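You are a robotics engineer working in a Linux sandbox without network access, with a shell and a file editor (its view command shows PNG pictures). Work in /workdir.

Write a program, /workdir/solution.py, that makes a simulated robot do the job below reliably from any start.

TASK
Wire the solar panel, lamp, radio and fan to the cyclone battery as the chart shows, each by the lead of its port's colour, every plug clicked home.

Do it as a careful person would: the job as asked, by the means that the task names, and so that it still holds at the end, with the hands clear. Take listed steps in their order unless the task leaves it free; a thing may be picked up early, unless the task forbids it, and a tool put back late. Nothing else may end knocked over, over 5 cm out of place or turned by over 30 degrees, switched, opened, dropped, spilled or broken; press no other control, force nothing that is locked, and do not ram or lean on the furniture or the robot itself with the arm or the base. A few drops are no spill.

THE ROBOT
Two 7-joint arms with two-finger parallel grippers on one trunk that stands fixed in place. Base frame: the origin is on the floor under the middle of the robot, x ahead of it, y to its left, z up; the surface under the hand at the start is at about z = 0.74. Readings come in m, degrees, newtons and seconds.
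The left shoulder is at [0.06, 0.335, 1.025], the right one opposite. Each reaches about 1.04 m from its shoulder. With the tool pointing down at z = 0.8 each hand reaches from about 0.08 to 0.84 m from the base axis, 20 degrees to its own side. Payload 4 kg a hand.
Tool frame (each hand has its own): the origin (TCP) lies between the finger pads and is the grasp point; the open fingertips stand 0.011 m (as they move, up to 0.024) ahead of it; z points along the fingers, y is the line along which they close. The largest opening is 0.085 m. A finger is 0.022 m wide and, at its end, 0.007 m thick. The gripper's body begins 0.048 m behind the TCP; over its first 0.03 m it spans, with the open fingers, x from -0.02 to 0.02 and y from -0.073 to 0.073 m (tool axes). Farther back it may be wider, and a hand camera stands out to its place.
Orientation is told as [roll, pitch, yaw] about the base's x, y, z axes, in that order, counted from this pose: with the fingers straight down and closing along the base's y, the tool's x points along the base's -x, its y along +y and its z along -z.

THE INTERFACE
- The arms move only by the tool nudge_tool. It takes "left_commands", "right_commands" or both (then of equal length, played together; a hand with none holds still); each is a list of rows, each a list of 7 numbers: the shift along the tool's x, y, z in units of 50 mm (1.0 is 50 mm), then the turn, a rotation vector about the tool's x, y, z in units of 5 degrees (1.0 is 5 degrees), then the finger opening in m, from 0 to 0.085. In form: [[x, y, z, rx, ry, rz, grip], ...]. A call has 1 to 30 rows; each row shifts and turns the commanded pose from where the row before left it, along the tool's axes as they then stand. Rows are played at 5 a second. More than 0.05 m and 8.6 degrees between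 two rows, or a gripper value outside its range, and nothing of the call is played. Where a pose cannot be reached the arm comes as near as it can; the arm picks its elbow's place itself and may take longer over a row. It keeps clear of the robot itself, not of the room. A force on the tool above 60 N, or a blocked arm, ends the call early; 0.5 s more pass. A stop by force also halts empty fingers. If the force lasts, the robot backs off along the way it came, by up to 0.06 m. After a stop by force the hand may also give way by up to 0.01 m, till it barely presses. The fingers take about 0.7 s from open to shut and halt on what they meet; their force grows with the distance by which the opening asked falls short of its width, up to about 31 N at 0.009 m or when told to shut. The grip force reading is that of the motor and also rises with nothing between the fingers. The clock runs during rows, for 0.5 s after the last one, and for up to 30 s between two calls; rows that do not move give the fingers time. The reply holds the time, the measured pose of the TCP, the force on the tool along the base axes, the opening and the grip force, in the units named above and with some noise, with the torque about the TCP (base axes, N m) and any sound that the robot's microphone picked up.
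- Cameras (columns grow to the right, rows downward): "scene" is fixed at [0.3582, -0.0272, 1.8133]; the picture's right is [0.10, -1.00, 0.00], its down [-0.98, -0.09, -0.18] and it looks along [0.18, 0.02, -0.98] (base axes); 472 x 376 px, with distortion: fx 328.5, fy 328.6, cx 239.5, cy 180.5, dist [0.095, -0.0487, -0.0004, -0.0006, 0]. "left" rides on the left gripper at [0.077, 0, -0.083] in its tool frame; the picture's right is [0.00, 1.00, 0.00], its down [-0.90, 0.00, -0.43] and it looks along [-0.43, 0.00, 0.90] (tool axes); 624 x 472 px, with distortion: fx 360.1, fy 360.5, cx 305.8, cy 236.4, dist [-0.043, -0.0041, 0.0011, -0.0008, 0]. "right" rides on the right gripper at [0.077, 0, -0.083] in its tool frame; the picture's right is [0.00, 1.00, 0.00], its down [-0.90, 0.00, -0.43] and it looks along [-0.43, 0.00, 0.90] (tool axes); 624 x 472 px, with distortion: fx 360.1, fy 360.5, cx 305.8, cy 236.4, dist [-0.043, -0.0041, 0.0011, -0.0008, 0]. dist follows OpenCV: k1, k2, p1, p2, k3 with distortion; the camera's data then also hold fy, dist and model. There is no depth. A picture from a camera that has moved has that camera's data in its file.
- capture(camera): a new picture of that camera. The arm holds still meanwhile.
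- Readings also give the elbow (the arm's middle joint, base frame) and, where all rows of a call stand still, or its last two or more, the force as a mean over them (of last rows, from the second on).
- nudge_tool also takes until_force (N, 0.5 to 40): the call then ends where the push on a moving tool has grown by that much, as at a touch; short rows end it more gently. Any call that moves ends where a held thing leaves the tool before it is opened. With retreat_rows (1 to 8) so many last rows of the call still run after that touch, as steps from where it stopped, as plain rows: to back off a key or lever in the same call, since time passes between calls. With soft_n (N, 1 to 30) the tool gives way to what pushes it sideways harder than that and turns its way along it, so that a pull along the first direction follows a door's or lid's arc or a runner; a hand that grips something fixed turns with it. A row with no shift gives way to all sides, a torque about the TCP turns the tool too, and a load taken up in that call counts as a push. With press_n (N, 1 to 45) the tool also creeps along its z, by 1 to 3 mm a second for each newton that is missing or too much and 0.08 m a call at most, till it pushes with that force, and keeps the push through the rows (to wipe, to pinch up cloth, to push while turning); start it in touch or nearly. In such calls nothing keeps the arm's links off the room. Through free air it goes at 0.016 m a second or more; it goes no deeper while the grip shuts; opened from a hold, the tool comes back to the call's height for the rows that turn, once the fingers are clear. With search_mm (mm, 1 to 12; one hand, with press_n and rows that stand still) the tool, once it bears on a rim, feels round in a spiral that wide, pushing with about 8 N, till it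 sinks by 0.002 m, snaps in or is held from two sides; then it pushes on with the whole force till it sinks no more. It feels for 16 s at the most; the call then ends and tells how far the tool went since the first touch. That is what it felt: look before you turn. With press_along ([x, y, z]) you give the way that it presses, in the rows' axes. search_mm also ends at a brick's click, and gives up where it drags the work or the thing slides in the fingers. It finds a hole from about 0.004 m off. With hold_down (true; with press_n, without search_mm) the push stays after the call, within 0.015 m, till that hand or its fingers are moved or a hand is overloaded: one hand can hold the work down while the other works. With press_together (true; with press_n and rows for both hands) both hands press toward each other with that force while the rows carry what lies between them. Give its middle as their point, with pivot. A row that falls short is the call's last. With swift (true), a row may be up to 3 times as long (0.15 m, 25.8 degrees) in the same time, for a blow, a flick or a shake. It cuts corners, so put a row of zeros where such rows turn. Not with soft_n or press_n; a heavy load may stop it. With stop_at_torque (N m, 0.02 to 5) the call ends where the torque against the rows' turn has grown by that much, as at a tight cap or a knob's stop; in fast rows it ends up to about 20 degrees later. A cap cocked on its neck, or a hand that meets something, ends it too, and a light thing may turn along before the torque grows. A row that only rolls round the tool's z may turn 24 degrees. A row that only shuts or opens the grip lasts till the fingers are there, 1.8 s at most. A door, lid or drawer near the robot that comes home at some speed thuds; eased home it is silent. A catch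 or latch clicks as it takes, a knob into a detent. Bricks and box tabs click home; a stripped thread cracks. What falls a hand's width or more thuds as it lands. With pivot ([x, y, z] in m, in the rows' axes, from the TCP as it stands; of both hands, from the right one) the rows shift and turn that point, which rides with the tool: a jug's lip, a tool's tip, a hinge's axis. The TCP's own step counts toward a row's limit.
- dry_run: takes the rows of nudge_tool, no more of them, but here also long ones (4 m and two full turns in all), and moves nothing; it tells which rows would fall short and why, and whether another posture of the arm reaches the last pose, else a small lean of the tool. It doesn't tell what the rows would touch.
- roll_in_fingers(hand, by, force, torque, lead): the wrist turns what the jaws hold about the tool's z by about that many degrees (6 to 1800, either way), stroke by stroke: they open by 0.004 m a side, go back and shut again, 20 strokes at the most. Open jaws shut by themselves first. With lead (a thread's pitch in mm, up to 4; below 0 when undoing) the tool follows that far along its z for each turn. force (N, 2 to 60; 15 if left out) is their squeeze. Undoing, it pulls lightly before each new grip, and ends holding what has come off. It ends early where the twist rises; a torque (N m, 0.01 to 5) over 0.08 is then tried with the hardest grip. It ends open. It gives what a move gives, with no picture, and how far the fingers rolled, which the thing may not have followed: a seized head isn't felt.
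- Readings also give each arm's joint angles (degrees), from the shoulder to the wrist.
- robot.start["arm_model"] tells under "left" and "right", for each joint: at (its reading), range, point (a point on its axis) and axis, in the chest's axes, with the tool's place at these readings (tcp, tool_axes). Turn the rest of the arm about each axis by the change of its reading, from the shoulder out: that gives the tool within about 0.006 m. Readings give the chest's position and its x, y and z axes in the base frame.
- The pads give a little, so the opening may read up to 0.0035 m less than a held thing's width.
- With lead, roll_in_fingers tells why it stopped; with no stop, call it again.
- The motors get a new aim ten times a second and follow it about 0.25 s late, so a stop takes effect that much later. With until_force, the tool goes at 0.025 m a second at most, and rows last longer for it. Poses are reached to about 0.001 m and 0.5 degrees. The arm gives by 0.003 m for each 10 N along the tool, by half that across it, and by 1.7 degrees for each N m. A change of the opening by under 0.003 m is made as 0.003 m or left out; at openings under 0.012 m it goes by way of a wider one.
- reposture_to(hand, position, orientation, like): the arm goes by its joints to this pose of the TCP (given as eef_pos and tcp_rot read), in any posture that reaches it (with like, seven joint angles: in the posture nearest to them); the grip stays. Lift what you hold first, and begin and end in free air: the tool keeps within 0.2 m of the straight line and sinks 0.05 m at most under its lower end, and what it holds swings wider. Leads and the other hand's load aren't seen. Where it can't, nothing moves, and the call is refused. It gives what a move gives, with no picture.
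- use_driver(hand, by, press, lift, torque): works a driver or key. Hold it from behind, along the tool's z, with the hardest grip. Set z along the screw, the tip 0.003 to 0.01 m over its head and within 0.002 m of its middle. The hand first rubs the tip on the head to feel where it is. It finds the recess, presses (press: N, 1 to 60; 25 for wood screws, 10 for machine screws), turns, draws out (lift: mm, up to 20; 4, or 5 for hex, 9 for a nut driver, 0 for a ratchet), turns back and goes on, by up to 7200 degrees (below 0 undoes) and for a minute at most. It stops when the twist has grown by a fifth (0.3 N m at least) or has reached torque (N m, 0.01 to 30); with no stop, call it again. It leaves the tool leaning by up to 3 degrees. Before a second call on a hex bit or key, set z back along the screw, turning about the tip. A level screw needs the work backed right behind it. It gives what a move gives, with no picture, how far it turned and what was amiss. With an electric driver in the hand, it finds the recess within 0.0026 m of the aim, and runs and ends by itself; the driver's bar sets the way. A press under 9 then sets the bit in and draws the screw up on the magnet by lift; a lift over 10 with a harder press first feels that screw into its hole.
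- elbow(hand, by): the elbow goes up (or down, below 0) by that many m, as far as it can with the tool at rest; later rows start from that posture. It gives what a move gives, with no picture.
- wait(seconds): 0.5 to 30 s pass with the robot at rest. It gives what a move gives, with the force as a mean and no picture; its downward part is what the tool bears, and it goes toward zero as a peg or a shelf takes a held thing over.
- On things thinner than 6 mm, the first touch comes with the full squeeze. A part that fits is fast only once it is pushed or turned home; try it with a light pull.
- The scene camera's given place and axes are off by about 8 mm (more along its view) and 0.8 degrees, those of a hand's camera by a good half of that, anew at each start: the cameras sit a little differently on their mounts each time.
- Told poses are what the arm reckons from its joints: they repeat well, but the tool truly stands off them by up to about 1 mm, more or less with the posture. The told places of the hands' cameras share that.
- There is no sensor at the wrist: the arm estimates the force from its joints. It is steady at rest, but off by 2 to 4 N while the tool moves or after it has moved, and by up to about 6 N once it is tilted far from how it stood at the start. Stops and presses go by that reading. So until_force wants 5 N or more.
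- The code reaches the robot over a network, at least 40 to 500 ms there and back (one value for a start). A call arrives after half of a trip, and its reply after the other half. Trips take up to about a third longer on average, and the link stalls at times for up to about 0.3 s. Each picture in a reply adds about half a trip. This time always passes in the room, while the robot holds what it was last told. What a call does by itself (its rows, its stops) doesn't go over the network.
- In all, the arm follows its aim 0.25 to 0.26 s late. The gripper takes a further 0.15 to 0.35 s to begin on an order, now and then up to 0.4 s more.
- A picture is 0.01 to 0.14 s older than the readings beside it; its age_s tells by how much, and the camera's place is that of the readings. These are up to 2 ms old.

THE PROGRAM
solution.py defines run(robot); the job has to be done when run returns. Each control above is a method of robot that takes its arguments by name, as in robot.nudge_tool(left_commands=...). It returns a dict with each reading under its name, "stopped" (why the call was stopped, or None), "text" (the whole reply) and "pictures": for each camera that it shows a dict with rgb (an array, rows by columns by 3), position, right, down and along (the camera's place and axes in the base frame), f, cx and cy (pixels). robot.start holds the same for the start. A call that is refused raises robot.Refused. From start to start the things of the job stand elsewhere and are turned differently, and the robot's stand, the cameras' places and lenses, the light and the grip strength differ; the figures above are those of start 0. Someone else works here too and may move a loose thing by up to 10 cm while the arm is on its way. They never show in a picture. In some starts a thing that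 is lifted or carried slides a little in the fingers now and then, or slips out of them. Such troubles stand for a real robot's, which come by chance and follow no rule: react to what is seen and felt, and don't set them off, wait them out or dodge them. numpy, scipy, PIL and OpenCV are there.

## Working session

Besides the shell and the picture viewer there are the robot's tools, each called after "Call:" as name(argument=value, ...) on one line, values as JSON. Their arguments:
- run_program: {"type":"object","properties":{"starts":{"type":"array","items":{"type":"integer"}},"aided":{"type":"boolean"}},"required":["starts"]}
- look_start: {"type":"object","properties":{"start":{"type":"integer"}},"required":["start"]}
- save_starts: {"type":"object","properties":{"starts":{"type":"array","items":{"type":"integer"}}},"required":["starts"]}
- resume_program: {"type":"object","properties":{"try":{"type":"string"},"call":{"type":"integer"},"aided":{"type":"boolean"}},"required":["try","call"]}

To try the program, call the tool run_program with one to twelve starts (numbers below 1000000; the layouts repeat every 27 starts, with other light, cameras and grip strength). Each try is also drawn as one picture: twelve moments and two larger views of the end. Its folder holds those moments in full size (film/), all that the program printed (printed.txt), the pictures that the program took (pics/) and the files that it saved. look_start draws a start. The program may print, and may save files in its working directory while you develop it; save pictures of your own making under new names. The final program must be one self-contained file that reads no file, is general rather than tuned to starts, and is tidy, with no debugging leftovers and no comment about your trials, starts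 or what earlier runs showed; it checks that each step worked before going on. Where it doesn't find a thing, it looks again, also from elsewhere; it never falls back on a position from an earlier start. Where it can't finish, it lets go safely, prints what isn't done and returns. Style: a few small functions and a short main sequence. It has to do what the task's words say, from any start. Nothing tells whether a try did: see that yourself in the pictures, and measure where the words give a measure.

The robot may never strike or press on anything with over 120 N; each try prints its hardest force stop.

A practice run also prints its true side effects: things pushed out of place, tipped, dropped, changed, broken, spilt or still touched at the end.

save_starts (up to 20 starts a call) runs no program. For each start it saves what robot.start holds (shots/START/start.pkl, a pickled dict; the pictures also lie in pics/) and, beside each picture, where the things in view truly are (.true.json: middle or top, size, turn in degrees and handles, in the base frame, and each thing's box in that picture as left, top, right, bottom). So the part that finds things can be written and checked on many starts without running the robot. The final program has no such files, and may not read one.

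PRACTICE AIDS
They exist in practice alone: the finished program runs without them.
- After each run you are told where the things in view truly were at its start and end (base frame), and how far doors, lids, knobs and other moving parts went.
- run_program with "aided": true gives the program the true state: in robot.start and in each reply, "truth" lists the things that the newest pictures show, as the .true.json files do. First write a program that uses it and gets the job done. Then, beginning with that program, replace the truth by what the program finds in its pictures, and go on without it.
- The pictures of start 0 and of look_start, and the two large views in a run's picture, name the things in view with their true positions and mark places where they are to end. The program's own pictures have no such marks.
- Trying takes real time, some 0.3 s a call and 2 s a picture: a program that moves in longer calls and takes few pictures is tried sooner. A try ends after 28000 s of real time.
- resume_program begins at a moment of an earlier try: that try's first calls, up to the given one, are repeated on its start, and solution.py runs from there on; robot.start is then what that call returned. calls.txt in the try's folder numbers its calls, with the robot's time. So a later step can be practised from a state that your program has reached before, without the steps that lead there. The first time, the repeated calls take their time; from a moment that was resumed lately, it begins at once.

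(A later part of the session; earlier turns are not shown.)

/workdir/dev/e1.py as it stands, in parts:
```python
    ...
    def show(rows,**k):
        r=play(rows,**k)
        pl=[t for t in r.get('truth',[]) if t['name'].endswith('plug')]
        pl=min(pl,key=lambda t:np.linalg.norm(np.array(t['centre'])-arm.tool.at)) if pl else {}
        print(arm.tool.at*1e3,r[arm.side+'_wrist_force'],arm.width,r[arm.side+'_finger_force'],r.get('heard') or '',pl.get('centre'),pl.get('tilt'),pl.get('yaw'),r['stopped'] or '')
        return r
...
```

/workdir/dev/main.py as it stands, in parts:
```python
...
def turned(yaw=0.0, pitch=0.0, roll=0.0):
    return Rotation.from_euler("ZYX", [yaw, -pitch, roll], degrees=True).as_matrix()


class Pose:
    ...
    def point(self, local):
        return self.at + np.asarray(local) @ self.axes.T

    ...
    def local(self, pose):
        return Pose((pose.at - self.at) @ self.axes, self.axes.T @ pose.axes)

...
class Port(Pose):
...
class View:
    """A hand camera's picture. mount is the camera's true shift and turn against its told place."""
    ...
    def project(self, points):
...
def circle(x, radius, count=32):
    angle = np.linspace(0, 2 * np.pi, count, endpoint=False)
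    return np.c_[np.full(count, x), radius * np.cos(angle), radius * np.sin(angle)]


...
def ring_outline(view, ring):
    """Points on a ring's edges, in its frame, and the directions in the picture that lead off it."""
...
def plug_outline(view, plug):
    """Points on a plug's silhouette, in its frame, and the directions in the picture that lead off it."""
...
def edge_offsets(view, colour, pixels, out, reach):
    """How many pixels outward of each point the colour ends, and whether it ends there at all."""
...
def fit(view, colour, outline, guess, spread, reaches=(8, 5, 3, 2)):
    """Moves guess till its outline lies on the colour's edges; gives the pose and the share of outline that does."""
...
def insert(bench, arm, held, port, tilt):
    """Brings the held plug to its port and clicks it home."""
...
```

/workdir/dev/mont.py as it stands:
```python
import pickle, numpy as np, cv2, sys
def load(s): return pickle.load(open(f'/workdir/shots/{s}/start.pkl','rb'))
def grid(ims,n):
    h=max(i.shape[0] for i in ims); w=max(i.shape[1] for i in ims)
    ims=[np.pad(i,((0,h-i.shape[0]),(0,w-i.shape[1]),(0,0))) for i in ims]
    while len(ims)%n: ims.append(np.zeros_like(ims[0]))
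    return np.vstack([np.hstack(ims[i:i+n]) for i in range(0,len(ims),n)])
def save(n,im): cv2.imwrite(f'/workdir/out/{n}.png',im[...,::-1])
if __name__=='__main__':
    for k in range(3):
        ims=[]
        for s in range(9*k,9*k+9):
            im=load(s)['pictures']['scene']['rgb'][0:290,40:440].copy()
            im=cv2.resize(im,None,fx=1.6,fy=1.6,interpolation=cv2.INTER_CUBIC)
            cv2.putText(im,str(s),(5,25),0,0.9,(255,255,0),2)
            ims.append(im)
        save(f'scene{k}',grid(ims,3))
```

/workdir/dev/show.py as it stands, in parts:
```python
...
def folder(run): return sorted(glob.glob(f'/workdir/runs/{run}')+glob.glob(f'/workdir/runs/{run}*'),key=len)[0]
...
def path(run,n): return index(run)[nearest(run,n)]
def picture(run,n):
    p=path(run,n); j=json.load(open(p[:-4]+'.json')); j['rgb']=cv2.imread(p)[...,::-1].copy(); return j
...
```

```bash
cd /workdir; sed -n 360,730p dev/main.py
```

```text
        """Goes by the joints to a posture with the elbow outward."""
        angles = Rotation.from_matrix(goal.axes @ FINGERS_DOWN).as_euler("xyz", degrees=True)
        self.read(self.robot.reposture_to(hand=self.side, position=goal.at.tolist(), orientation=angles.tolist(),
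                                          like=ELBOW_OUT))

    def spare_reach(self, tool):
        span = np.linalg.norm(tool.point([0, 0, -WRIST]) - SHOULDER * [1, self.out, 1])
        return min(span - SPAN[0], SPAN[1] - span)


class Bench:
    """The two arms, of which one works at a time, and the ports."""

    def __init__(self, robot):
        self.arms, self.ports = [Arm(robot, side) for side in ("left", "right")], []

    @property
    def aisle(self):
        """The x up to which a hand is clear of the devices."""
        return min((port.at[0] for port in self.ports), default=0.52) - 0.07

    def ways(self, poses, tilts):
        """The arms and tilts with which all of poses(tilt) are in reach, the best first."""
        spare = {(arm, tilt): min(map(arm.spare_reach, poses(tilt))) for tilt in tilts for arm in self.arms}
        return sorted((way for way in spare if spare[way] > 0),
                      key=lambda way: (-min(spare[way], 0.02), tilts.index(way[1]), way[0].parked))

    def way(self, poses, tilts, choice=0):
        ways = self.ways(poses, tilts)
        if not ways:
            raise Trouble("no arm reaches there")
        return ways[choice % len(ways)]

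    def gate(self, arm, at):
        """The pose high over the table by which an arm comes to a place or leaves it."""
        return Pose([min(at[0], self.aisle, 0.45), arm.out * np.clip(arm.out * at[1], -0.05, 0.4), HIGH], aim(0, 12))

    def withdraw(self, arm):
        x, y, z = arm.tool.at
        if x > self.aisle + 0.005 or z < LOW - 0.005:
            arm.move(Pose([min(x, self.aisle), y, max(z, LOW)], arm.tool.axes))

    def park(self, arm):
        if arm.tool.at[2] < HIGH - 0.02:
            self.withdraw(arm)
            arm.move(self.gate(arm, arm.tool.at))
        if not arm.parked:
            arm.swing(Pose([0.38, arm.out * 0.55, HIGH], aim(arm.out * 50, 0)))
            arm.parked = True

    def bring(self, arm, goal, grip):
        """Takes an empty hand to goal, clear of the devices and with the other arm out of the way."""
        self.park(next(other for other in self.arms if other is not arm))
        if arm.parked:
            arm.swing(self.gate(arm, goal.at))
            arm.parked = False
        if np.linalg.norm(goal.at[:2] - arm.tool.at[:2]) > 0.06:
            self.withdraw(arm)
            if goal.at[0] > self.aisle or goal.at[2] < LOW:
                arm.move(Pose([min(goal.at[0], self.aisle), goal.at[1], max(goal.at[2], LOW)], goal.axes))
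        arm.grip = grip
        arm.go(goal)

    def look_at(self, target, yaw, tilts, distance, off=1.0, grip=SHUT):
        arm, tilt = self.way(lambda tilt: [viewpoint(target, aim(yaw, tilt), distance, off)], tilts)
        self.bring(arm, viewpoint(target, aim(yaw, tilt), distance, off), grip)
        return arm.look()


# ---------------------------------------------------------------- the ports

def find_ports(bench):
    """Looks along the row till two ports of each colour are known; gives them in the order of the work."""
    ports = []
    for x, y, tilt in SURVEY:
        arm = bench.arms[int(y < 0)]
        bench.bring(arm, Pose([x, y, HIGH], aim(0, tilt)), OPEN)
        view = arm.look()
        for colour in CHART:
            for ring in find_rings(view, colour):
                ring.at = view.cast(view.project(ring.at), PORT_Z)
                ports = [p for p in ports if p.colour != colour or p.distance(ring) > 0.05] + [Port(ring, colour)]
        pairs = [[p for p in ports if p.colour == colour] for colour in CHART]
        if all(len(pair) == 2 for pair in pairs):
            for pair in pairs:
                pair.sort(key=lambda port: -sum(map(port.distance, ports)))
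                pair[0].twin, pair[1].twin = pair[::-1]
                pair[1].on_battery = pair[1].firm = True
            return sum(pairs, [])
    raise Trouble("not all eight ports were found")


def calibrate(bench, arm):
    """Finds how a hand's camera truly sits, from the battery's ports seen from several sides."""
    ports = [port for port in bench.ports if port.on_battery]
    middle = np.mean([port.at for port in ports], axis=0)
    bench.bring(arm, viewpoint(middle, aim(0, 15), 0.28), SHUT)
    sights = []
    for yaw, tilt, roll, distance in CALIBRATION:
        arm.move(viewpoint(middle, aim(arm.out * yaw, tilt, arm.out * roll), distance))
        view = arm.look()
        sights += [(view, i, view.axes @ (ring.at - view.at)) for i, port in enumerate(ports)
                   for ring in find_rings(view, port.colour) if ring.distance(port) < 0.05]

    def misfit(x):
        errors = [x[:6] / [0.004, 0.004, 0.012, 0.006, 0.006, 0.006], [(x[6] - PORT_Z) / 0.0005]]
        for view, i, seen in sights:
            view.remount(x[:6])
            due = view.axes @ ([*x[7 + 2 * i:9 + 2 * i], x[6]] - view.at)
            errors.append(np.r_[(due[:2] / due[2] - seen[:2] / seen[2]) / 0.0012, (due[2] / seen[2] - 1) / 0.01])
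        return np.concatenate(errors)

    guess = np.r_[np.zeros(6), PORT_Z, np.ravel([port.at[:2] for port in ports])]
    best = least_squares(misfit, guess, loss="soft_l1", x_scale="jac")
    if len(sights) < 12 or np.percentile(np.abs(best.fun), 90) > 3:
        raise Trouble(f"the {arm.side} camera could not be calibrated")
    arm.mount = best.x[:6]
    for port, place in zip(ports, best.x[7:].reshape(-1, 2)):
        port.at[:2] = place
    return best


def update_port(view, port):
    """Takes a port's pose from a picture; tells whether it was seen."""
    near = [r for r in find_rings(view, port.colour) if r.distance(port) < min(0.13, r.distance(port.twin))]
    guess = Pose(view.cast(view.project(near[0].at), PORT_Z), near[0].axes) if near else port
    ring, score = fit(view, port.colour, ring_outline, guess, UPRIGHT, (2, 2) if near else (10, 6, 3, 2))
    if score > 0.45:
        port.firm = port.on_battery or port.firm and ring.distance(port) < 0.006
        port.at, port.axes = ring.at, turned(ring.yaw)
    return score > 0.45


def look_at_port(bench, port):
    for yaw, distance in ((0, 0.22), (20, 0.3), (-20, 0.3)):
        view = bench.look_at(port.at, yaw, (15, 10), distance)
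        if update_port(view, port):
            return view
    raise Trouble(f"the {port} was not found")


def back_up(bench, port):
    """Slides a light device against the rail behind it, so that it stands firm for its plug."""
    look_at_port(bench, port)
    face = Pose(port.at, turned())
    arm, tilt = bench.way(lambda tilt: [fingers_at(face, tilt, TOE, 0.012, PORT_Z)], (20, 15, 10))
    start = fingers_at(face, tilt, TOE, 0.012, PORT_Z)
    bench.bring(arm, start.moved(z=-HOVER), SHUT)
    arm.go(start)
    arm.push(face.axes[:, 0], [0.016] + [0.007] * 14, 28)
    port.at = port.at + face.axes[:, 0] * max(arm.tool.at[0] - start.at[0] - 0.012, 0)
    arm.move(arm.tool.shifted([-0.03, 0, 0.02]))
    look_at_port(bench, port)
    port.firm = True


# ---------------------------------------------------------------- the plugs

def find_plug(bench, port):
    """The loose plug that is nearest a port along the row, and the picture that shows it."""
    best = None
    for before, beside, yaw in SEARCH:
        target = np.array([port.at[0] - before, port.at[1] + port.toward * beside, TABLE])
        view = bench.look_at(target, yaw, (0, -8), 0.3, off=10, grip=OPEN)
        plugs = sorted(find_plugs(view, port), key=lambda plug: port.toward * plug.at[1])
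        if plugs:
            best = plugs[0], view
            if port.twin.filled or len(plugs) > 1 or plugs[0].distance(port) < plugs[0].distance(port.twin):
                break
    if best is None:
        raise Trouble(f"no loose {port.colour} plug was found")
    return best


def plug_grasp(plug, tilt):
    return fingers_at(plug, tilt, HEEL, 0.0245, TABLE + 0.0015)


def boot_grasp(plug, tilt):
    return fingers_at(plug, tilt, TOE, 0.031, plug.at[2] - 0.005)


def lookouts(port):
    """Where a held plug waits so that the camera sees both it and the port."""
    return [port.moved(-0.04, port.toward * 0.05, 0.065), port.moved(-0.04, port.toward * 0.03, 0.09)]


def errand(plug, port):
    """The poses that a hand passes to bring a plug to a port, by tilt, and the tilts that clear the device."""
    def poses(tilt):
        hand = plug.local(plug_grasp(plug, tilt))
        return [place.carry(hand) for place in (plug, plug.moved(-0.017, 0, HOVER), lookouts(port)[0], port.moved(-0.03))]
    return poses, (20, 16) if port.on_battery else (20, 15, 10) if port.colour == "blue" else (20, 15, 10, 5)


def take(arm, tool, widths):
    """Comes down on a lead and shuts the fingers on it."""
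    arm.go(tool.moved(z=-0.02), tolerance=0.001)
    arm.move(tool, 0.005, until_force=8)
    if arm.tool.at[2] < tool.at[2] + 0.003:
        arm.set_grip(SHUT)
    if not widths[0] < arm.width < widths[1]:
        arm.let_go()
        raise Trouble("the fingers did not get a clean hold of the lead")


def lay_down(arm, tool):
    arm.move(tool.shifted(0.02 * UP), 0.02)
    arm.move(tool.shifted(0.001 * UP), 0.005, until_force=6)
    arm.let_go()


def make_room(bench, view, plug, port, choice):
    """Moves a plug that is hemmed in or out of reach to a free place, holding its lead where there is room."""
    spot = min(follow_lead(view, port.colour, plug), key=lambda spot: crowding(view, port.colour, spot)
               + 0.3 * spot.distance(plug) + 3 * max(0, spot.at[0] - port.at[0] + 0.05))
    turn = np.clip(-plug.yaw, -60, 60)
    spot = spot.moved(yaw=180 * (abs(spot.moved(yaw=turn / 2).yaw) > 90))
    places = [Pose([bench.aisle + x, plug.at[1] + y, PLUG_Z], turned(plug.yaw + turn))
              for x in np.arange(-0.07, 0.021, 0.015) for y in np.arange(-0.12, 0.121, 0.015)]
    places.sort(key=lambda place: crowding(view, port.colour, place.moved(-0.018), 0.03, np.inf)
                + 0.3 * place.distance(plug) + 0.15 * place.distance(port) + 0.15 * place.distance(port.twin))
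    for place in places:
        def poses(tilt):
            tool = fingers_at(spot, tilt, HEEL, 0.011, TABLE + 0.0005)
            return [tool, place.carry(plug.local(tool))]
        if bench.ways(*errand(place, port)) and bench.ways(poses, (8, 0)):
            break
    arm, tilt = bench.way(poses, (8, 0), choice)
    start, end = poses(tilt)
    bench.bring(arm, start.moved(z=-HOVER), AJAR)
    take(arm, start, (0.001, 0.016))
    arm.move(arm.tool.shifted(0.012 * UP), 0.005)
    lay_down(arm, end)


def pick(bench, arm, plug, colour, tilt):
    """Takes a plug off the table; gives its pose in the tool's frame."""
    bench.bring(arm, plug_grasp(plug, tilt).moved(z=-HOVER), AJAR)
    plug, score = fit(arm.look(), colour, plug_outline, plug, LYING, (12, 6, 3, 2))
    if score < 0.5:
        raise Trouble(f"the {colour} plug is no longer where it was seen")
    take(arm, plug_grasp(plug, tilt), (0.011, 0.0148))
    held = arm.tool.local(Pose(plug.at, turned(arm.tool.yaw)))
    held.at[1] = 0
    return held


def line_up(bench, arm, held, port):
    """Carries the held plug to just before its port, measuring both on the way; gives its pose in the tool's frame."""
    hand = held.local(Pose([0, 0, 0], turned()))
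    arm.go(Pose([min(arm.tool.at[0], bench.aisle), arm.tool.at[1], LOW], arm.tool.axes), 0.02)
    for lookout in lookouts(port):
        arm.go(lookout.carry(hand), 0.02)
        view = arm.look()
        if update_port(view, port):
            break
    else:
        raise Trouble(f"the {port} is not where it was seen")
    plug, score = fit(view, port.colour, plug_outline, arm.tool.carry(held), HELD)
    if score < 0.36 or arm.width < 0.011 or abs(plug.axes[2, 0]) > 0.12:
        raise Trouble(f"the {port.colour} plug has shifted in the fingers")
    hand, held = plug.local(arm.tool), arm.tool.local(plug)
    arm.go(port.moved(-0.03, 0, 0.03).carry(hand), 0.02)
    arm.go(port.moved(-0.016).carry(hand), 0.02, tolerance=0.0008)
    return held


def press_home(arm, plug, port, tilt):
    """Grips the boot of a plug that sits in its port and pushes on its shoulder; tells whether it clicked."""
    arm.set_grip(AJAR)
    arm.move(boot_grasp(plug, tilt), 0.006)
    arm.set_grip(SHUT)
    if not 0.004 < arm.width < 0.0148:
        raise Trouble(f"the plug did not stay in the {port}")
    return arm.push(port.axes[:, 0], [0.005] * 16, 40)


def insert(bench, arm, held, port, tilt):
    """Brings the held plug to its port and clicks it home."""
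    held = line_up(bench, arm, held, port)
    if not arm.push(port.axes[:, 0], [0.01] + [0.003] * 8, 9):
        if not press_home(arm, arm.tool.carry(held), port, tilt):
            port.firm = port.on_battery
            raise Trouble(f"the plug did not click into the {port}")
    port.filled = True
    arm.let_go()


def plug_in(bench, port, attempt):
    """One attempt at a port. A plug that does not go in is laid back where it was taken."""
    if not port.firm:
        back_up(bench, port)
    plug, view = find_plug(bench, port)
    hemmed_in = crowding(view, port.colour, plug.moved(-0.014)) > 0.015 or plug.at[0] > port.at[0] - 0.02
    if hemmed_in or abs(plug.yaw) > 50 or attempt % 3 == 2 or not bench.ways(*errand(plug, port)):
        make_room(bench, view, plug, port, attempt // 2)
        plug, view = find_plug(bench, port)
    arm, tilt = bench.way(*errand(plug, port), attempt // 2)
    held = pick(bench, arm, plug, port.colour, tilt)
    place = arm.tool
    try:
        insert(bench, arm, held, port, tilt)
    except Trouble:
        if arm.width > 0.003:
            arm.move(arm.tool.shifted([min(-0.02, bench.aisle - arm.tool.at[0]), 0, 0]), 0.01)
            bench.withdraw(arm)
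            lay_down(arm, Pose(np.minimum(place.at, [bench.aisle - 0.02, 1, 1]), place.axes))
        raise


def inspect(bench, port, attempt):
    """Looks whether a port holds its plug all the way in, and presses one that stands out."""
    view = look_at_port(bench, port)
    plug, score = fit(view, port.colour, plug_outline, port, SEATED)
    port.filled = score > 0.4 and view.shows(port.colour, plug.point(circle(-0.02, 0.003))).mean() > 0.5
    if port.filled and port.local(plug).at[0] < -0.004:
        arm, tilt = bench.way(lambda tilt: [boot_grasp(plug, tilt)], (20, 15, 10), attempt)
        bench.bring(arm, boot_grasp(plug, tilt).moved(z=-HOVER), AJAR)
        try:
            press_home(arm, plug, port, tilt)
        finally:
            arm.let_go()


def prepare(bench, attempt):
    bench.ports = find_ports(bench)
    for arm in bench.arms[::-1]:
        calibrate(bench, arm)


def persist(robot, attempts, step, *arguments):
    """Repeats a step till it works; tells whether it did."""
    for attempt in range(attempts):
        try:
            step(*arguments, attempt)
            return True
        except (Trouble, robot.Refused) as trouble:
            print(trouble)
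    return False


def run(robot):
    bench = Bench(robot)
    for arm in bench.arms:
        bench.park(arm)
    if persist(robot, 3, prepare, bench):
        for _ in range(3):
            for port in bench.ports:
                if not port.filled:
                    persist(robot, 6, plug_in, bench, port)
            for port in bench.ports[::-1]:
                persist(robot, 2, inspect, bench, port)
            if all(port.filled for port in bench.ports):
                break
    for arm in bench.arms:
        bench.park(arm)
    undone = [str(port) for port in bench.ports if not port.filled] if bench.ports else ["every port"]
    print("Not done: " + ", ".join(undone) if undone else "All eight plugs are home.")
```

```bash
cd /workdir/dev; cat wrap.py; echo ------; cat summ.py; echo ------; cat p.sh; echo ------; cat show.py; echo -----; cat ed.py; ls ../runs | tail -20
```

```text
"""Development wrapper: runs dev/main.py and logs its steps against the truth."""
import sys, pickle, time, functools, shutil, numpy as np
sys.path.insert(0,'/workdir/dev')
import main as M
np.set_printoptions(suppress=True,linewidth=200,precision=1)
S=dict(n=0,t=0,truth=[],depth=0,pic=None); EV=[]
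def log(*a):
    with open('log.txt','a') as f: print(f"{S['n']:3d} {S['t']:5.0f}"+' '*(1+2*S['depth'])+' '.join(map(str,a)),file=f)
def fmt(v):
    if isinstance(v,M.Port): return f"<{v.colour}{'B' if v.on_battery else 'D'} {v.at*1e3} {v.yaw:.1f}>"
    if isinstance(v,M.Pose): return f"<{v.at*1e3} {v.yaw:.1f}>"
    if isinstance(v,M.Arm): return v.side
    if isinstance(v,(M.Bench,M.View)): return ''
    if isinstance(v,(list,tuple)): return '('+' '.join(map(fmt,v))+')'
    if isinstance(v,np.ndarray): return ''
    if isinstance(v,list) and len(v)>4: return '..'
    if isinstance(v,float): return f'{v:.4f}'
    if hasattr(v,'fun'): return f"mount {v.x[:3]*1e3} {np.degrees(v.x[3:6]).round(2).tolist()} z {v.x[6]*1e3:.1f} n {len(v.fun)//3-2} p90 {np.percentile(np.abs(v.fun),90):.2f}"
    return str(v)[:60]
class Proxy:
    def __init__(s,r): s._r=r; s.start=r.start; s.Refused=r.Refused; S['truth']=r.start.get('truth',[])
    def __getattr__(s,name):
        def call(**kw):
            S['n']+=1
            try: r=getattr(s._r,name)(**kw)
            except s.Refused as e: log('.REFUSED',name,e); S['n']-=1; raise
            S['t']=r.get('time_s',S['t']); S['truth']=r.get('truth',S['truth'])
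            h=kw.get('hand') or kw.get('camera') or ('left' if 'left_commands' in kw else 'right')
            if name=='capture': S['pic']=f"{S['n']:03d}_{h}"; log('.pic',S['pic'])
            elif name=='dry_run': log('.dry',r['text'][:200])
            else:
                extra=[l[:150] for l in r['text'].split('\n') if not l.startswith(('left_','right_','chest','time','left joints','right joints')) and 'as much as was asked' not in l and not l.startswith('stops so far')]
                log('.'+name[:5],h[0],np.array(r[h+'_eef_pos'])*1e3,r[h+'_tcp_rot'],'F',r[h+'_wrist_force'],'w',r[h+'_width'],'q',np.round(r[h+'_joint angles']).astype(int).tolist(),{k:v for k,v in kw.items() if 'commands' not in k and name=='nudge_tool'} or '','STOP' if r['stopped'] else '',*(['!!']+extra if extra else []))
            EV.append(('call',S['n'],name,{k:v for k,v in r.items() if k not in('pictures',)}))
            return r
        return call
def true_plug(at,colour=None):
    best=None
    for t in S['truth']:
        if t['name'].endswith(' plug') and (colour is None or t['name'].startswith(colour)):
            R=M.turned(t['yaw']+90,90-t['tilt']); T=M.Pose(np.array(t['centre'])+R[:,0]*.015,R)
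            if best is None or np.linalg.norm(T.at-at)<np.linalg.norm(best[0].at-at): best=(T,t)
    return best
fit0=M.fit
def fit(view,tint,outline,guess,spread,*a):
    th,sc=fit0(view,tint,outline,guess,spread,*a)
    if outline is M.plug_outline:
        tp=true_plug(th.at,tint); d=guess.local(th)
        pitch=np.degrees(np.arcsin(th.axes[2,0]))
        log('~fit',fmt(th),f'pitch {pitch:.1f} score {sc:.2f} moved',d.at*1e3,*(['| err',tp[0].local(th).at*1e3,f"yaw {th.yaw-tp[0].yaw:.0f} tilt {tp[1]['tilt']}"] if tp else []))
        EV.append(('fit',S['n'],S['pic'],view.at,view.axes,guess.at,guess.axes,spread,th.at,th.axes,sc,tp and tp[1]))
    return th,sc
M.fit=fit
def traced(f):
    @functools.wraps(f)
    def g(*a,**k):
        log('>'+f.__name__,*map(fmt,a[:1] if f.__name__=='push' else a)); S['depth']+=1
        try: r=f(*a,**k)
        except M.Trouble as e: S['depth']-=1; log('<'+f.__name__,'TROUBLE',e); raise
        S['depth']-=1; log('<'+f.__name__,fmt(r),*[fmt(x) for x in a if isinstance(x,M.Port)]); return r
    return g
QUIET='turned tint circle normals ring_outline hull within plug_outline edge_offsets fit find_rings plug_pattern aim viewpoint fingers_at plug_grasp boot_grasp lookouts errand crowding follow_lead persist run'.split()
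M.Arm.push.__name__='push'
import types
for n,f in list(vars(M).items()):
    if isinstance(f,types.FunctionType) and f.__module__=='main' and n not in QUIET+getattr(M,'_Q',[]) and n not in open('/workdir/dev/quiet.txt').read().split(): setattr(M,n,traced(f))
M.Arm.push=traced(M.Arm.push)
cr0=M.crowding
def crowding(view,colour,spot,*a):
    c=cr0(view,colour,spot,*a)
    if sys._getframe(1).f_code.co_name=='plug_in': log('~crowd',round(c,3))
    return c
M.crowding=crowding
def run(robot):
    shutil.copy('/workdir/dev/main.py','main_used.py'); t=time.time()
    try: M.run(Proxy(robot))
    finally: pickle.dump(EV,open('events.pkl','wb')); log('real',round(time.time()-t))
------
"""summ.py [-a] RUN...: one line per attempt; without -a only the odd ones."""
import sys,glob,re
ALL='-a' in sys.argv
for run in [a for a in sys.argv[1:] if a!='-a']:
  for d in sorted(glob.glob(f'/workdir/runs/{run}*')):
    cur=''; F=[]; st=[]; out=[]; snaps=[]; gaps=[]; odd=False
    for l in open(d+'/log.txt'):
        n=l.split()[0]; b=l[9:].strip(); w=b.split()[0]
        if w[0]=='>': st.append(w[1:])
        ctx=st[-1] if st else ''
        if w=='>plug_in': cur=f"{n} {b.split('<')[1].split()[0]}"; odd=False
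        elif w=='>pick': a=b.split(); cur+=f' {a[1][0].upper()}{a[-1]}'
        elif w=='~crowd': cur+=' cr'+b.split()[1]
        elif w=='>make_room': cur+=f' ROOM@{n}'; odd=True
        elif w=='>push': F=[]
        elif ctx=='push' and w=='.nudge': F.append(-float(re.search(r'F \[([-\d.]+)',b)[1]))
        elif w=='<push':
            cur+=f" {st[-2][0]}{len(F)}:{max(F):.0f}{'*' if 'True' in b else ''}"
            if 'True' in b: snaps.append(f"{st[-2][0]}{max(F):.0f}")
        elif w=='~fit' and ctx=='line_up':
            cur+=' held'+re.sub(r' +',' ',re.search(r'moved (\[.*?\])',b)[1])+re.search(r'pitch (\S+ score \S+)',b)[1].replace('score ','s')+(' err'+re.sub(r' +',' ',b.split('err ')[1]).replace(' yaw ',' y').replace(' tilt ',' t') if 'err' in b else '')
            if 'err' in b and max(abs(float(x)) for x in re.search(r'err \[(.*?)\]',b)[1].split())>2.5: odd=True
        elif w=='~fit' and ctx=='inspect': gaps.append(f"{-float(re.search(r'moved \[ *(\S+)',b)[1]):.1f}/{re.search(r'score 0?(\S+)',b)[1]}")
        elif w=='<plug_in':
            if ALL or odd or 'TROUBLE' in b: out.append(cur+' '+(f'@{n} '+b[17:][:70] if 'TROUBLE' in b else ''))
        elif w=='>press_home' and 'inspect' in st: out.append(f'{n} PRESS AGAIN')
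        elif w=='<calibrate' and ('TROUBLE' in b or float(b.split('p90')[1])>1.5): out.append(f'{n} {b[1:]}')
        elif 'TROUBLE' in b and w in('<inspect','<find_ports'): out.append(f'{n} {b}')
        elif 'REFUSED' in b: out.append(f'{n} {b[:200]}')
        if '!!' in b and 'snap' not in b and not('calibrate' in st and 'out of reach' in b): out.append(f"  ! {n} {ctx}{b.split('!!')[1][:110]}")
        if w[0]=='<': st.pop()
    print('==',d.split('/')[-1],'snaps',*snaps,'| gaps',*gaps); [print('  ',o) for o in out]
------
#!/bin/bash
awk -v a=$2 -v b=$3 '$1>=a && $1<=b' /workdir/runs/$1/log.txt | grep -v '^ *[0-9]* *[0-9]* *[<>]\(let_go\|line_up\|update_port  \|look_at\|find_plugs  \|push\|lay_down\)' | sed 's/  */ /g; s/\.nudge //' | if [ -z "$4" ]; then sed 's/ q \[[^]]*\]//'; else cat; fi | cut -c1-170
------
"""show.py RUN n1 n2 [RUN2 n..]: montage of runs' pictures (upright), by call number (the first capture at or after it)."""
import sys,glob,cv2,json,numpy as np
sys.path.insert(0,'/workdir/dev')
from mont import grid
def folder(run): return sorted(glob.glob(f'/workdir/runs/{run}')+glob.glob(f'/workdir/runs/{run}*'),key=len)[0]
def index(run):
    d=folder(run); calls=[int(l.split()[0]) for l in open(d+'/calls.txt') if 'capture' in l]
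    pics=sorted((p for p in glob.glob(d+'/pics/*.png') if not p.split('/')[-1].startswith('000')),key=lambda p:int(p.split('/')[-1].split('_')[0]))
    return dict(zip(calls[-len(pics):],pics))
def nearest(run,n): return min(k for k in index(run) if k>=int(n))
def path(run,n): return index(run)[nearest(run,n)]
def picture(run,n):
    p=path(run,n); j=json.load(open(p[:-4]+'.json')); j['rgb']=cv2.imread(p)[...,::-1].copy(); return j
if __name__=='__main__':
    ims=[]
    for n in sys.argv[1:]:
        if '_' in n: run=n; continue
        im=cv2.imread(path(run,n))[::-1,::-1].copy(); cv2.putText(im,f'{run} {nearest(run,n)}',(5,22),0,0.7,(0,255,255),2); ims.append(im)
    cv2.imwrite('/workdir/out/show.png',grid(ims,min(len(ims),3 if len(ims)>4 else 2)))
-----
class Ed:
    def __init__(s,p='/workdir/dev/main.py'): s.p=p; s.s=open(p).read()
    def rep(s,a,b):
        assert s.s.count(a)==1,(s.s.count(a),a); s.s=s.s.replace(a,b)
    def between(s,a,b,new):
        i=s.s.index(a); j=s.s.index(b,i) if b else len(s.s); s.s=s.s[:i]+new+s.s[j:]
    def save(s): open(s.p,'w').write(s.s); compile(s.s,s.p,'exec')
008_start1
009_start1
009_start7
010_start7
011_start1
012_start1
012_start4
013_start1
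014_start10
014_start13
014_start14
014_start2
015_start14
015_start18
015_start2
015_start25
016_start2
017_start2
018_start18
018_start25
```

```bash
cd /workdir/dev; python3 summ.py -a 018; grep -n "inspect" ../runs/018_start25/log.txt | head -40; ./p.sh 018_start25 420 470 | head -60
```

```text
== 018_start18 snaps p22 p14 p14 p14 p12 p14 p29 p12 | gaps 1.5/.58 0.7/.64 0.8/.68 2.3/.74 0.8/.66
     ! 63 push stopped in row 5 (right hand): the arm was blocked (hand on something outside); the commanded pose is now the
   44 redD b8:28 cr0.0 R20 held[ 0.2 -0.2 0.1]0.0 s0.39 err[-0.4 0.1 0.6] y0 t90 i5:11 p6:22* 
   97 redB cr0.0 R20 held[ 0.4 -0.3 -0.5]-3.6 s0.40 err[ 0.2 0.1 -0.8] y0 t89 i4:11 p4:14* 
     ! 170 push stopped in row 4 (right hand): the arm was blocked; the commanded pose is now the measured one
   124 yellowD b7:29 cr0.0 R20 held[-0.3 -0.7 -1.1]-1.2 s0.55 err[-0.3 -0. -1.1] y-1 t90 i4:9 p10:37 @176 the plug did not click into the yellow port of the lamp
   176 yellowD b5:34 cr0.0 R20 held[-0. -0.9 -0.6]-0.9 s0.46 err[ 0.4 -0.6 -0.8] y-2 t89 i4:10 p4:14* 
   216 yellowB cr0.0 R20 held[-0.1 -0.6 -0.5]-1.3 s0.46 err[-0.9 -0. -0.2] y-1 t90 i4:11 p4:14* 
   243 blueD b8:29 cr0.0 ROOM@272 L20 held[-0.2 0.9 0.5]0.6 s0.61 err[-0.3 0.9 0.8] y0 t90 i5:11 p4:12* 
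   311 blueB cr0.0 L20 held[0.1 1.1 0.6]1.1 s0.61 err[0.4 1.1 0.3] y-0 t90 i5:11 p4:14* 
   339 greenD b4:28 cr0.0 R10 held[-0.3 0. -1.3]-2.9 s0.60 err[-1. 0.4 -1.4] y1 t90 i3:10 p6:29* 
   381 greenB cr0.0 ROOM@384 @389 the right hand did not get where it was sent (out of reach)
   389 greenB cr0.06 ROOM@391 L20 held[0.4 1. 0.1]-0.9 s0.47 err[0.3 1. 0. ] y0 t90 i5:13 p4:12* 
   443 <inspect TROUBLE the green port of the fan was not found
   449 <inspect TROUBLE the green port of the fan was not found
   463 <inspect TROUBLE the blue port of the radio was not found
   469 <inspect TROUBLE the blue port of the radio was not found
   480 <inspect TROUBLE the yellow port of the lamp was not found
   486 <inspect TROUBLE the yellow port of the lamp was not found
   500 <inspect TROUBLE the red port of the solar panel was not found
== 018_start25 snaps p8 p23 p14 p17 p9 p7 p12 p20 | gaps 1.9/.78 1.5/.70
   44 redD b7:38 cr0.0 L5 held[-0.2 -0.7 -0.3]-1.1 s0.69 err[ 0.4 -1.1 -0.2] y0 t90 i4:8 p3:8* 
   85 redB cr0.123 ROOM@88 L20 held[ 0. -0.6 -0.6]-3.3 s0.55 err[ 0.6 -1.4 -0.3] y0 t90 i4:9 p5:23* 
   125 yellowD b5:31 cr0.0 R20 held[ 0.4 -0.3 -0. ]-0.9 s0.68 err[-1.2 -0.7 -0.1] y0 t90 i5:11 p4:14* 
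   170 yellowB cr0.0 R20 held[ 0.1 -0.2 -0.2]0.3 s0.59 err[-1.1 0.1 0. ] y-0 t90 i4:9 p5:17* 
   198 blueD b7:31 cr0.0 R20 held[ 0.2 -0.7 -0.1]-0.7 s0.59 err[-0.6 -0. -0.4] y-0 t89 i4:11 p3:9* 
   240 blueB cr0.0 R20 held[-0.1 -0.3 -0.5]-1.0 s0.56 err[-1.5 -0. -0.1] y0 t90 i4:10 p3:7* 
     ! 290 line_up stopped in row 6 (right hand): the held thing left the tool; the commanded pose is now the measured one
   267 greenD b5:30 cr0.0 R20 @290 the right hand did not get where it was sent (stopped in row 6 (right 
   290 greenD cr0.0 R20 held[-0.1 -0. -0.6]-0.7 s0.59 err[-1.2 0.1 -0.4] y0 t90 i4:11 p4:12* 
   316 greenB cr0.0 R20 held[ 0.5 -0.1 0.2]-1.1 s0.37 err[-1.5 -0.4 -0.1] y-1 t90 i4:11 p5:20* 
   350 <inspect TROUBLE the green port of the battery was not found
   356 <inspect TROUBLE the green port of the battery was not found
   363 <inspect TROUBLE the green port of the fan was not found
   369 <inspect TROUBLE the green port of the fan was not found
   376 <inspect TROUBLE the blue port of the battery was not found
   382 <inspect TROUBLE the blue port of the battery was not found
   389 <inspect TROUBLE the blue port of the radio was not found
   395 <inspect TROUBLE the blue port of the radio was not found
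   402 <inspect TROUBLE the yellow port of the battery was not found
   408 <inspect TROUBLE the yellow port of the battery was not found
   419 <inspect TROUBLE the red port of the battery was not found
   425 <inspect TROUBLE the red port of the battery was not found
642:344   521 >inspect  <greenB [503.8  27.  782. ] -0.1> 0
657:350   527 <inspect TROUBLE the green port of the battery was not found
658:350   527 >inspect  <greenB [503.8  27.  782. ] -0.1> 1
673:356   532 <inspect TROUBLE the green port of the battery was not found
674:356   532 >inspect  <greenD [ 505.1 -306.9  782. ] 0.2> 0
690:363   541 <inspect TROUBLE the green port of the fan was not found
691:363   541 >inspect  <greenD [ 505.1 -306.9  782. ] 0.2> 1
706:369   547 <inspect TROUBLE the green port of the fan was not found
707:369   547 >inspect  <blueB [503.7 -20.2 782. ] 0.2> 0
723:376   555 <inspect TROUBLE the blue port of the battery was not found
724:376   555 >inspect  <blueB [503.7 -20.2 782. ] 0.2> 1
739:382   561 <inspect TROUBLE the blue port of the battery was not found
740:382   561 >inspect  <blueD [ 501.  -146.5  782. ] -3.9> 0
756:389   568 <inspect TROUBLE the blue port of the radio was not found
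757:389   568 >inspect  <blueD [ 501.  -146.5  782. ] -3.9> 1
772:395   574 <inspect TROUBLE the blue port of the radio was not found
773:395   574 >inspect  <yellowB [504. 121. 782.] 0.2> 0
789:402   582 <inspect TROUBLE the yellow port of the battery was not found
790:402   582 >inspect  <yellowB [504. 121. 782.] 0.2> 1
805:408   588 <inspect TROUBLE the yellow port of the battery was not found
806:408   588 >inspect  <yellowD [504.5 234.5 782. ] 0.1> 0
815:411   591 <inspect None <yellowD [505.  234.9 782. ] 0.3>
816:411   591 >inspect  <redB [505.6  72.  782. ] -0.0> 0
833:419   599 <inspect TROUBLE the red port of the battery was not found
834:419   599 >inspect  <redB [505.6  72.  782. ] -0.0> 1
849:425   606 <inspect TROUBLE the red port of the battery was not found
850:425   606 >inspect  <redD [507.1 387.9 782. ] -0.0> 0
865:432   620 <inspect None <redD [506.8 387.6 782. ] -0.3>
420 601 r [461.3 72.3 891.6] [0.0, -15.1, -0.1] F [-1.0, -0.2, -3.2] w 0.0 
421 601 .pic 421_right
421 601 <update_port False <redB [505.6 72. 782. ] -0.0>
422 603 r [416.7 39.5 953.2] [0.1, -15.1, 20.4] F [0.3, -0.8, -2.0] w 0.0 
423 603 .pic 423_right
423 603 <update_port False <redB [505.6 72. 782. ] -0.0>
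424 606 r [416.5 104. 952.4] [-0.3, -15.3, -20.2] F [0.6, 0.0, -2.9] w 0.0 
425 606 .pic 425_right
425 606 <update_port False <redB [505.6 72. 782. ] -0.0>
425 606 <inspect TROUBLE the red port of the battery was not found
425 606 >inspect <redD [507.1 387.9 782. ] -0.0> 0
426 608 r [ 417.6 49.5 1070. ] [0.3, -12.1, -0.2] F [-0.1, -0.7, -2.1] w 0.0 
427 612 .repos r [ 379.9 -550. 1069.9] [-0.2, 0.1, -49.8] F [0.2, 0.8, -3.2] w 0.0 
428 616 .repos l [ 430.7 387.7 1070. ] [0.0, -11.9, 0.1] F [1.4, -0.3, -3.5] w 0.0852 
429 618 l [463.3 387.6 891.5] [-0.2, -15.2, 0.0] F [-0.9, -1.0, -1.2] w 0.0 
430 618 .pic 430_left
430 618 <update_port False <redD [507.1 387.9 782. ] -0.0>
431 620 l [418.6 355.2 953.5] [0.3, -15.1, 19.8] F [-0.2, -1.5, -3.2] w 0.0 
432 620 .pic 432_left
432 620 <update_port True <redD [506.8 387.6 782. ] -0.3>
432 620 ~fit <[505.3 387.5 782. ] 0.9> pitch 0.4 score 0.70 moved [-1.5 -0.1 -0. ] | err [ 0.3 -1.5 1.5] yaw 1 tilt 92
432 620 <inspect None <redD [506.8 387.6 782. ] -0.3>
433 622 l [ 418.8 355.3 1069.7] [-0.1, -11.7, 0.4] F [0.1, -0.7, -2.2] w 0.0 
434 626 .repos l [ 379.9 550.1 1070.5] [0.0, 0.2, 49.9] F [1.1, -1.5, -1.5] w 0.0 
434 626 real 1375
```

```bash
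cd /workdir/dev; python3 show.py 018_start25 346 348 359 372 407 430
```

```text
(no output)
```

View /workdir/out/show.png

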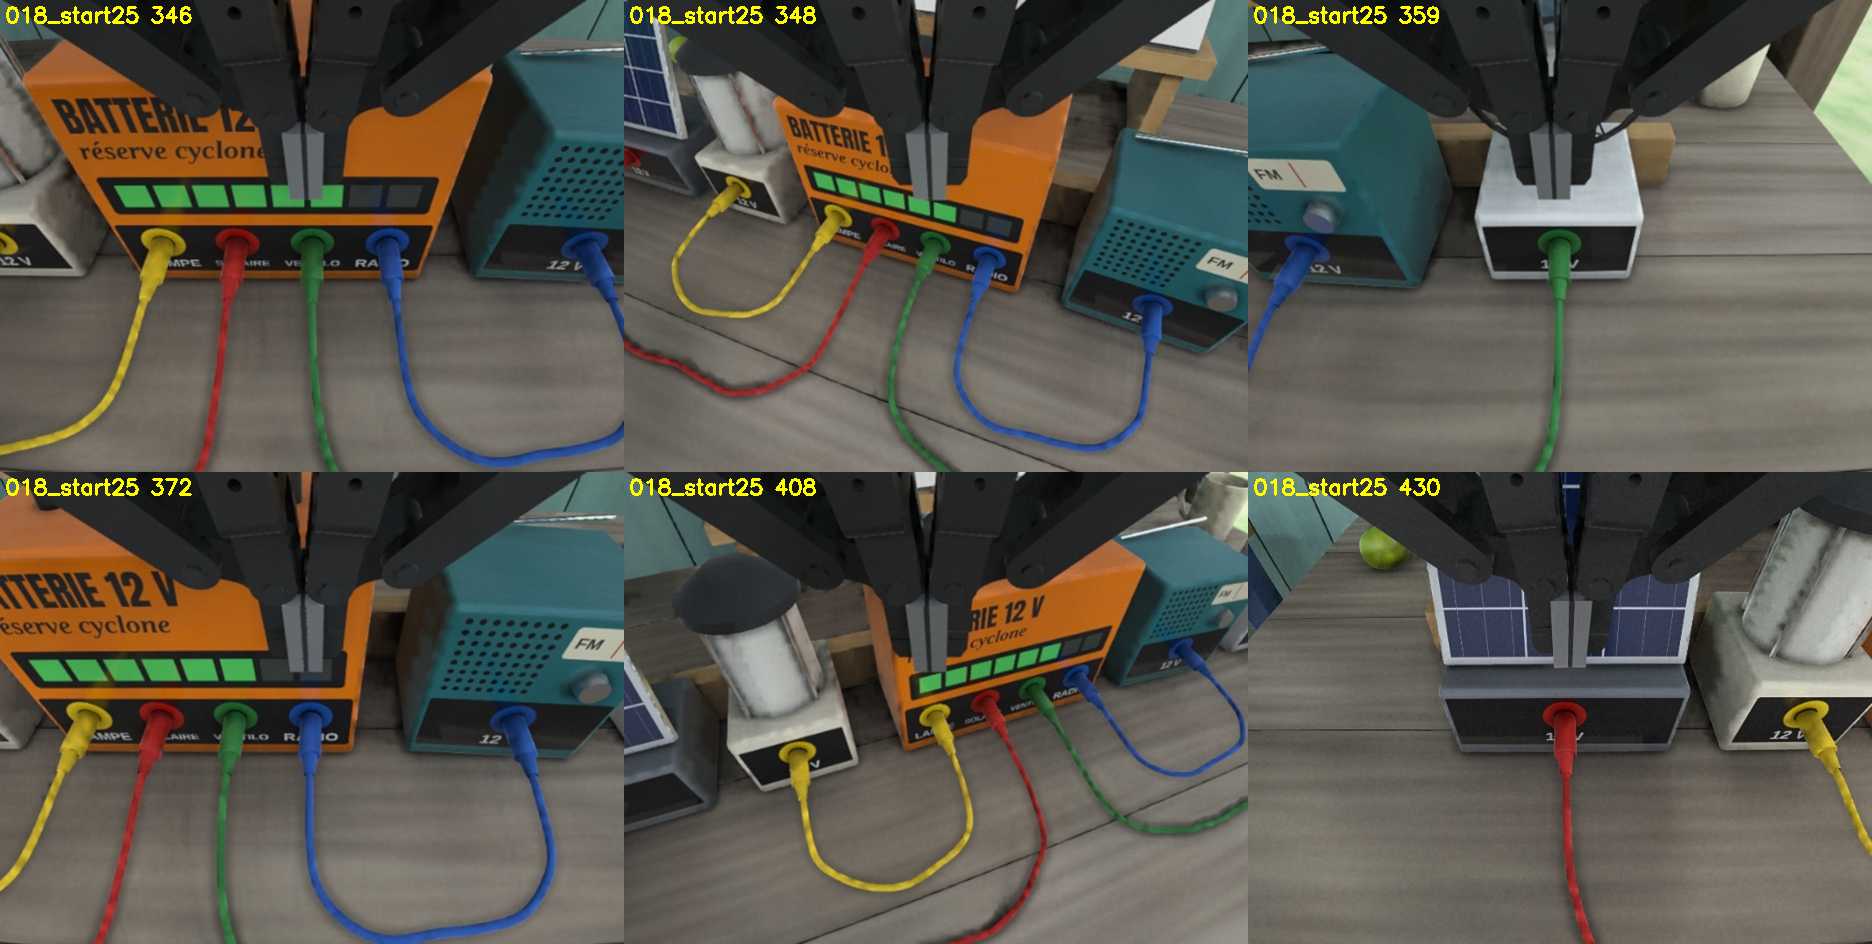

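```bash
cd /workdir/dev; cat > off.py <<'EOF'
"""Offline helpers: views of a run with its calibrated mounts."""
import re,sys,pickle,numpy as np,cv2
sys.path.insert(0,'/workdir/dev')
import main as M, show
np.set_printoptions(suppress=True,linewidth=200,precision=1)
def nums(s): return [float(x) for x in re.findall(r'-?\d+\.?\d*(?:e-?\d+)?',s)]
def lines(run): return [(int(l.split()[0]),l[9:].strip()) for l in open(show.folder(run)+'/log.txt')]
def mounts(run):
    m={}; side=None
    for n,b in lines(run):
        if b.startswith('>calibrate'): side=b.split()[1]
        if b.startswith('<calibrate mount'): v=nums(b)[:6]; m[side]=np.r_[np.array(v[:3])/1e3,np.radians(v[3:])]
    return m
def view(run,n,m=None):
    m=m or mounts(run); p=show.path(run,n); side='left' if 'left' in p else 'right'
    return M.View(show.picture(run,n),m[side])
def port(b):
    g=re.search(r'<(\w+?)([BD]) \[(.*?)\] (\S+)>',b); p=M.Port(M.Pose(np.array(nums(g[3]))/1e3,M.turned(float(g[4]))),g[1]); p.on_battery=g[2]=='B'; return p
def events(run): return pickle.load(open(show.folder(run)+'/events.pkl','rb'))
EOF
cat > t10.py <<'EOF'
from off import *
def rim(view,ring):
    p,o=M.ring_outline(view,ring); return p[48:],o[48:]
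for run in ('018_start25','018_start18'):
    m=mounts(run); cur=None; first=False
    for n,b in lines(run):
        if b.startswith('>inspect'): cur=port(b); first=b.endswith(' 0')
        if cur and first and b.startswith('.pic'):
            v=view(run,n,m); ring,s=M.fit(v,cur.colour,rim,cur,M.UPRIGHT,(10,6,3,2))
            P=M.Pose(ring.at,M.turned(ring.yaw)); pl,s2=M.fit(v,cur.colour,M.plug_outline,P,M.SEATED)
            print(run,n,cur.colour,cur.on_battery,(ring.at-cur.at)*1e3,f'{ring.yaw:.1f} {s:.2f} | gap',P.local(pl).at*1e3,f'{s2:.2f} pitch {np.degrees(np.arcsin(pl.axes[2,0])):.1f}')
EOF
python3 t10.py
```

```text
018_start25 346 green True [0.2 0.1 0. ] 0.4 0.81 | gap [-1.5  0.  -0. ] 0.57 pitch 0.1
018_start25 348 green True [0.5 0.2 0. ] 0.4 0.81 | gap [-1.5 -0.  -0. ] 0.59 pitch 0.2
018_start25 350 green True [0.3 0.3 0. ] -0.7 0.81 | gap [-1.3 -0.  -0. ] 0.57 pitch 0.1
018_start25 359 green False [ 0.3 -0.2  0. ] 0.5 0.77 | gap [-0.8 -0.   0. ] 0.65 pitch -0.1
018_start25 361 green False [0.7 0.1 0. ] 0.3 0.77 | gap [-0.8 -0.  -0. ] 0.67 pitch 0.0
018_start25 363 green False [0.7 0.1 0. ] -0.0 0.79 | gap [-0.6 -0.   0. ] 0.64 pitch -0.0
018_start25 372 blue True [0.4 0.1 0. ] 0.3 0.83 | gap [-1.4  0.1 -0. ] 0.58 pitch 0.1
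018_start25 374 blue True [0.7 0.3 0. ] 0.5 0.83 | gap [-1.5  0.1  0. ] 0.64 pitch -0.0
018_start25 376 blue True [0.5 0.6 0. ] -0.2 0.81 | gap [-0.9 -0.  -0. ] 0.64 pitch 0.2
018_start25 385 blue False [ 0.5 -0.8  0. ] -3.5 0.81 | gap [-0.2  0.   0. ] 0.61 pitch -0.1
018_start25 387 blue False [ 0.7 -0.4  0. ] -3.2 0.71 | gap [-0.4 -0.  -0. ] 0.69 pitch 0.1
018_start25 389 blue False [ 0.7 -0.6  0. ] -3.9 0.71 | gap [ 0.1 -0.   0. ] 0.59 pitch -0.3
018_start25 398 yellow True [-0.1 -0.  -0. ] 0.4 0.81 | gap [-0.4 -0.   0. ] 0.61 pitch -0.1
018_start25 400 yellow True [-0.4 -0.2  0. ] 0.0 0.79 | gap [-0.6 -0.  -0. ] 0.63 pitch 0.1
018_start25 402 yellow True [0.1 0.4 0. ] 0.6 0.75 | gap [-0.2  0.  -0. ] 0.62 pitch 0.1
018_start25 411 yellow False [0.3 0.4 0. ] 0.4 0.83 | gap [-1.7  0.1 -0. ] 0.78 pitch -0.3
018_start25 415 red True [-1.8  2.  -0. ] 0.2 0.79 | gap [-0.6  0.   0. ] 0.66 pitch -0.1
018_start25 417 red True [-1.5  2.   0. ] 0.6 0.73 | gap [-1.  0.  0.] 0.69 pitch -0.1
018_start25 419 red True [-1.2  2.2 -0. ] 0.4 0.81 | gap [-0.6  0.  -0. ] 0.66 pitch 0.2
018_start25 430 red False [-0.5 -0.2 -0. ] 0.1 0.81 | gap [-1.4 -0.  -0. ] 0.68 pitch 0.1
018_start25 432 red False [-0.4 -0.4 -0. ] 0.0 0.81 | gap [-1.4 -0.1 -0. ] 0.70 pitch 0.3
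018_start18 432 green True [-0.2 -0.6  0. ] -0.2 0.75 | gap [-1.7  0.1 -0. ] 0.64 pitch -0.1
018_start18 434 green True [-0.2 -0.4  0. ] 0.5 0.81 | gap [-1.4  0.1  0. ] 0.58 pitch -0.2
018_start18 439 green False [2.4 1.9 0. ] 0.1 0.83 | gap [-1.5 -0.2  0. ] 0.67 pitch 0.1
018_start18 441 green False [2.7 1.9 0. ] 1.5 0.81 | gap [-1.5 -0.1 -0. ] 0.71 pitch 0.4
018_start18 443 green False [2.7 2.  0. ] -0.8 0.83 | gap [-1.8 -0.2  0. ] 0.69 pitch -0.6
018_start18 452 blue True [-0.9 -1.7 -0. ] 0.3 0.77 | gap [-0.4  0.  -0. ] 0.60 pitch 0.1
018_start18 454 blue True [-0.3 -1.6  0. ] 0.7 0.81 | gap [-1.  0. -0.] 0.64 pitch 0.0
018_start18 456 blue True [-0.5 -1.8  0. ] -0.0 0.81 | gap [-0.7  0.1 -0. ] 0.64 pitch 0.1
018_start18 459 blue False [-0.3 -0.  -0. ] 0.0 0.79 | gap [-1.2 -0.  -0. ] 0.65 pitch 0.1
018_start18 461 blue False [ 0.3 -0.1 -0. ] 0.0 0.69 | gap [-1.4 -0.1 -0. ] 0.64 pitch 0.3
018_start18 463 blue False [ 0.1 -0.  -0. ] -0.1 0.71 | gap [-1.2 -0.   0. ] 0.49 pitch 0.0
018_start18 472 yellow True [-0.3 -0.3 -0. ] 0.1 0.83 | gap [-0.5 -0.   0. ] 0.68 pitch -0.0
018_start18 476 yellow False [-0.1  0.3 -0. ] 0.0 0.83 | gap [ 0.2  0.1 -0. ] 0.66 pitch -0.1
018_start18 478 yellow False [ 0.4  0.3 -0. ] 0.0 0.83 | gap [0.2 0.  0. ] 0.66 pitch -0.2
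018_start18 480 yellow False [0.3 0.5 0. ] -0.1 0.83 | gap [ 0.1 -0.   0. ] 0.67 pitch -0.0
018_start18 489 red True [-0.1 -0.4  0. ] -0.2 0.83 | gap [-2.1  0.  -0. ] 0.74 pitch 0.1
018_start18 493 red False [0.7 0.5 0. ] -0.0 0.83 | gap [-0.6  0.  -0. ] 0.67 pitch 0.0
018_start18 495 red False [0.8 0.8 0. ] 0.5 0.83 | gap [-0.8 -0.  -0. ] 0.67 pitch 0.1
018_start18 500 red False [0.2 1.7 0. ] -0.6 0.83 | gap [-0.6 -0.   0. ] 0.66 pitch -0.1
```

```bash
cd /workdir/dev; cat > t11.py <<'EOF'
from off import *
from mont import grid
ims=[]
for run in sys.argv[1:]:
    m=mounts(run); st=[]
    ctx={}
    for n,b in lines(run):
        if b.startswith('>pick'): col=re.search(r'> (\w+) \d+$',b)[1]
        if b.startswith('~fit'): ctx[n]=col if 'col' in dir() else None
    for e in events(run):
        if e[0]=='fit' and tuple(e[7])==tuple(M.HELD):
            n=e[1]; v=view(run,n,m); c=ctx[n]; g=M.Pose(e[5],e[6])
            pl,s=M.fit(v,c,M.plug_outline,g,M.HELD)
            pts,out=M.plug_outline(v,pl); px=v.project(pl.point(pts)); off,found=M.edge_offsets(v,c,px,out,2)
            ok=found&(np.abs(off)<1); rear=pts[:,0]<-0.015
            cx,cy=v.project(pl.point([-0.018,0,0])).astype(int); R=75; Z=3
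            im=cv2.resize(v.picture['rgb'][cy-R:cy+R,cx-R:cx+R,::-1],None,fx=Z,fy=Z,interpolation=cv2.INTER_CUBIC)
            for p,k,f in zip(px,ok,found): cv2.circle(im,tuple(((p-[cx-R,cy-R]+.5)*Z).astype(int)),1,(255,255,255) if k else (255,0,255) if f else (0,0,0),-1)
            im=im[::-1,::-1].copy(); cv2.putText(im,f'{run[-2:]} {n} {s:.2f} r{ok[rear].mean():.2f}',(5,20),0,.7,(0,255,255),2); ims.append(im)
cv2.imwrite('/workdir/out/show.png',grid(ims[:12],4))
EOF
python3 t11.py 018_start18 018_start25
```

```text
(no output)
```

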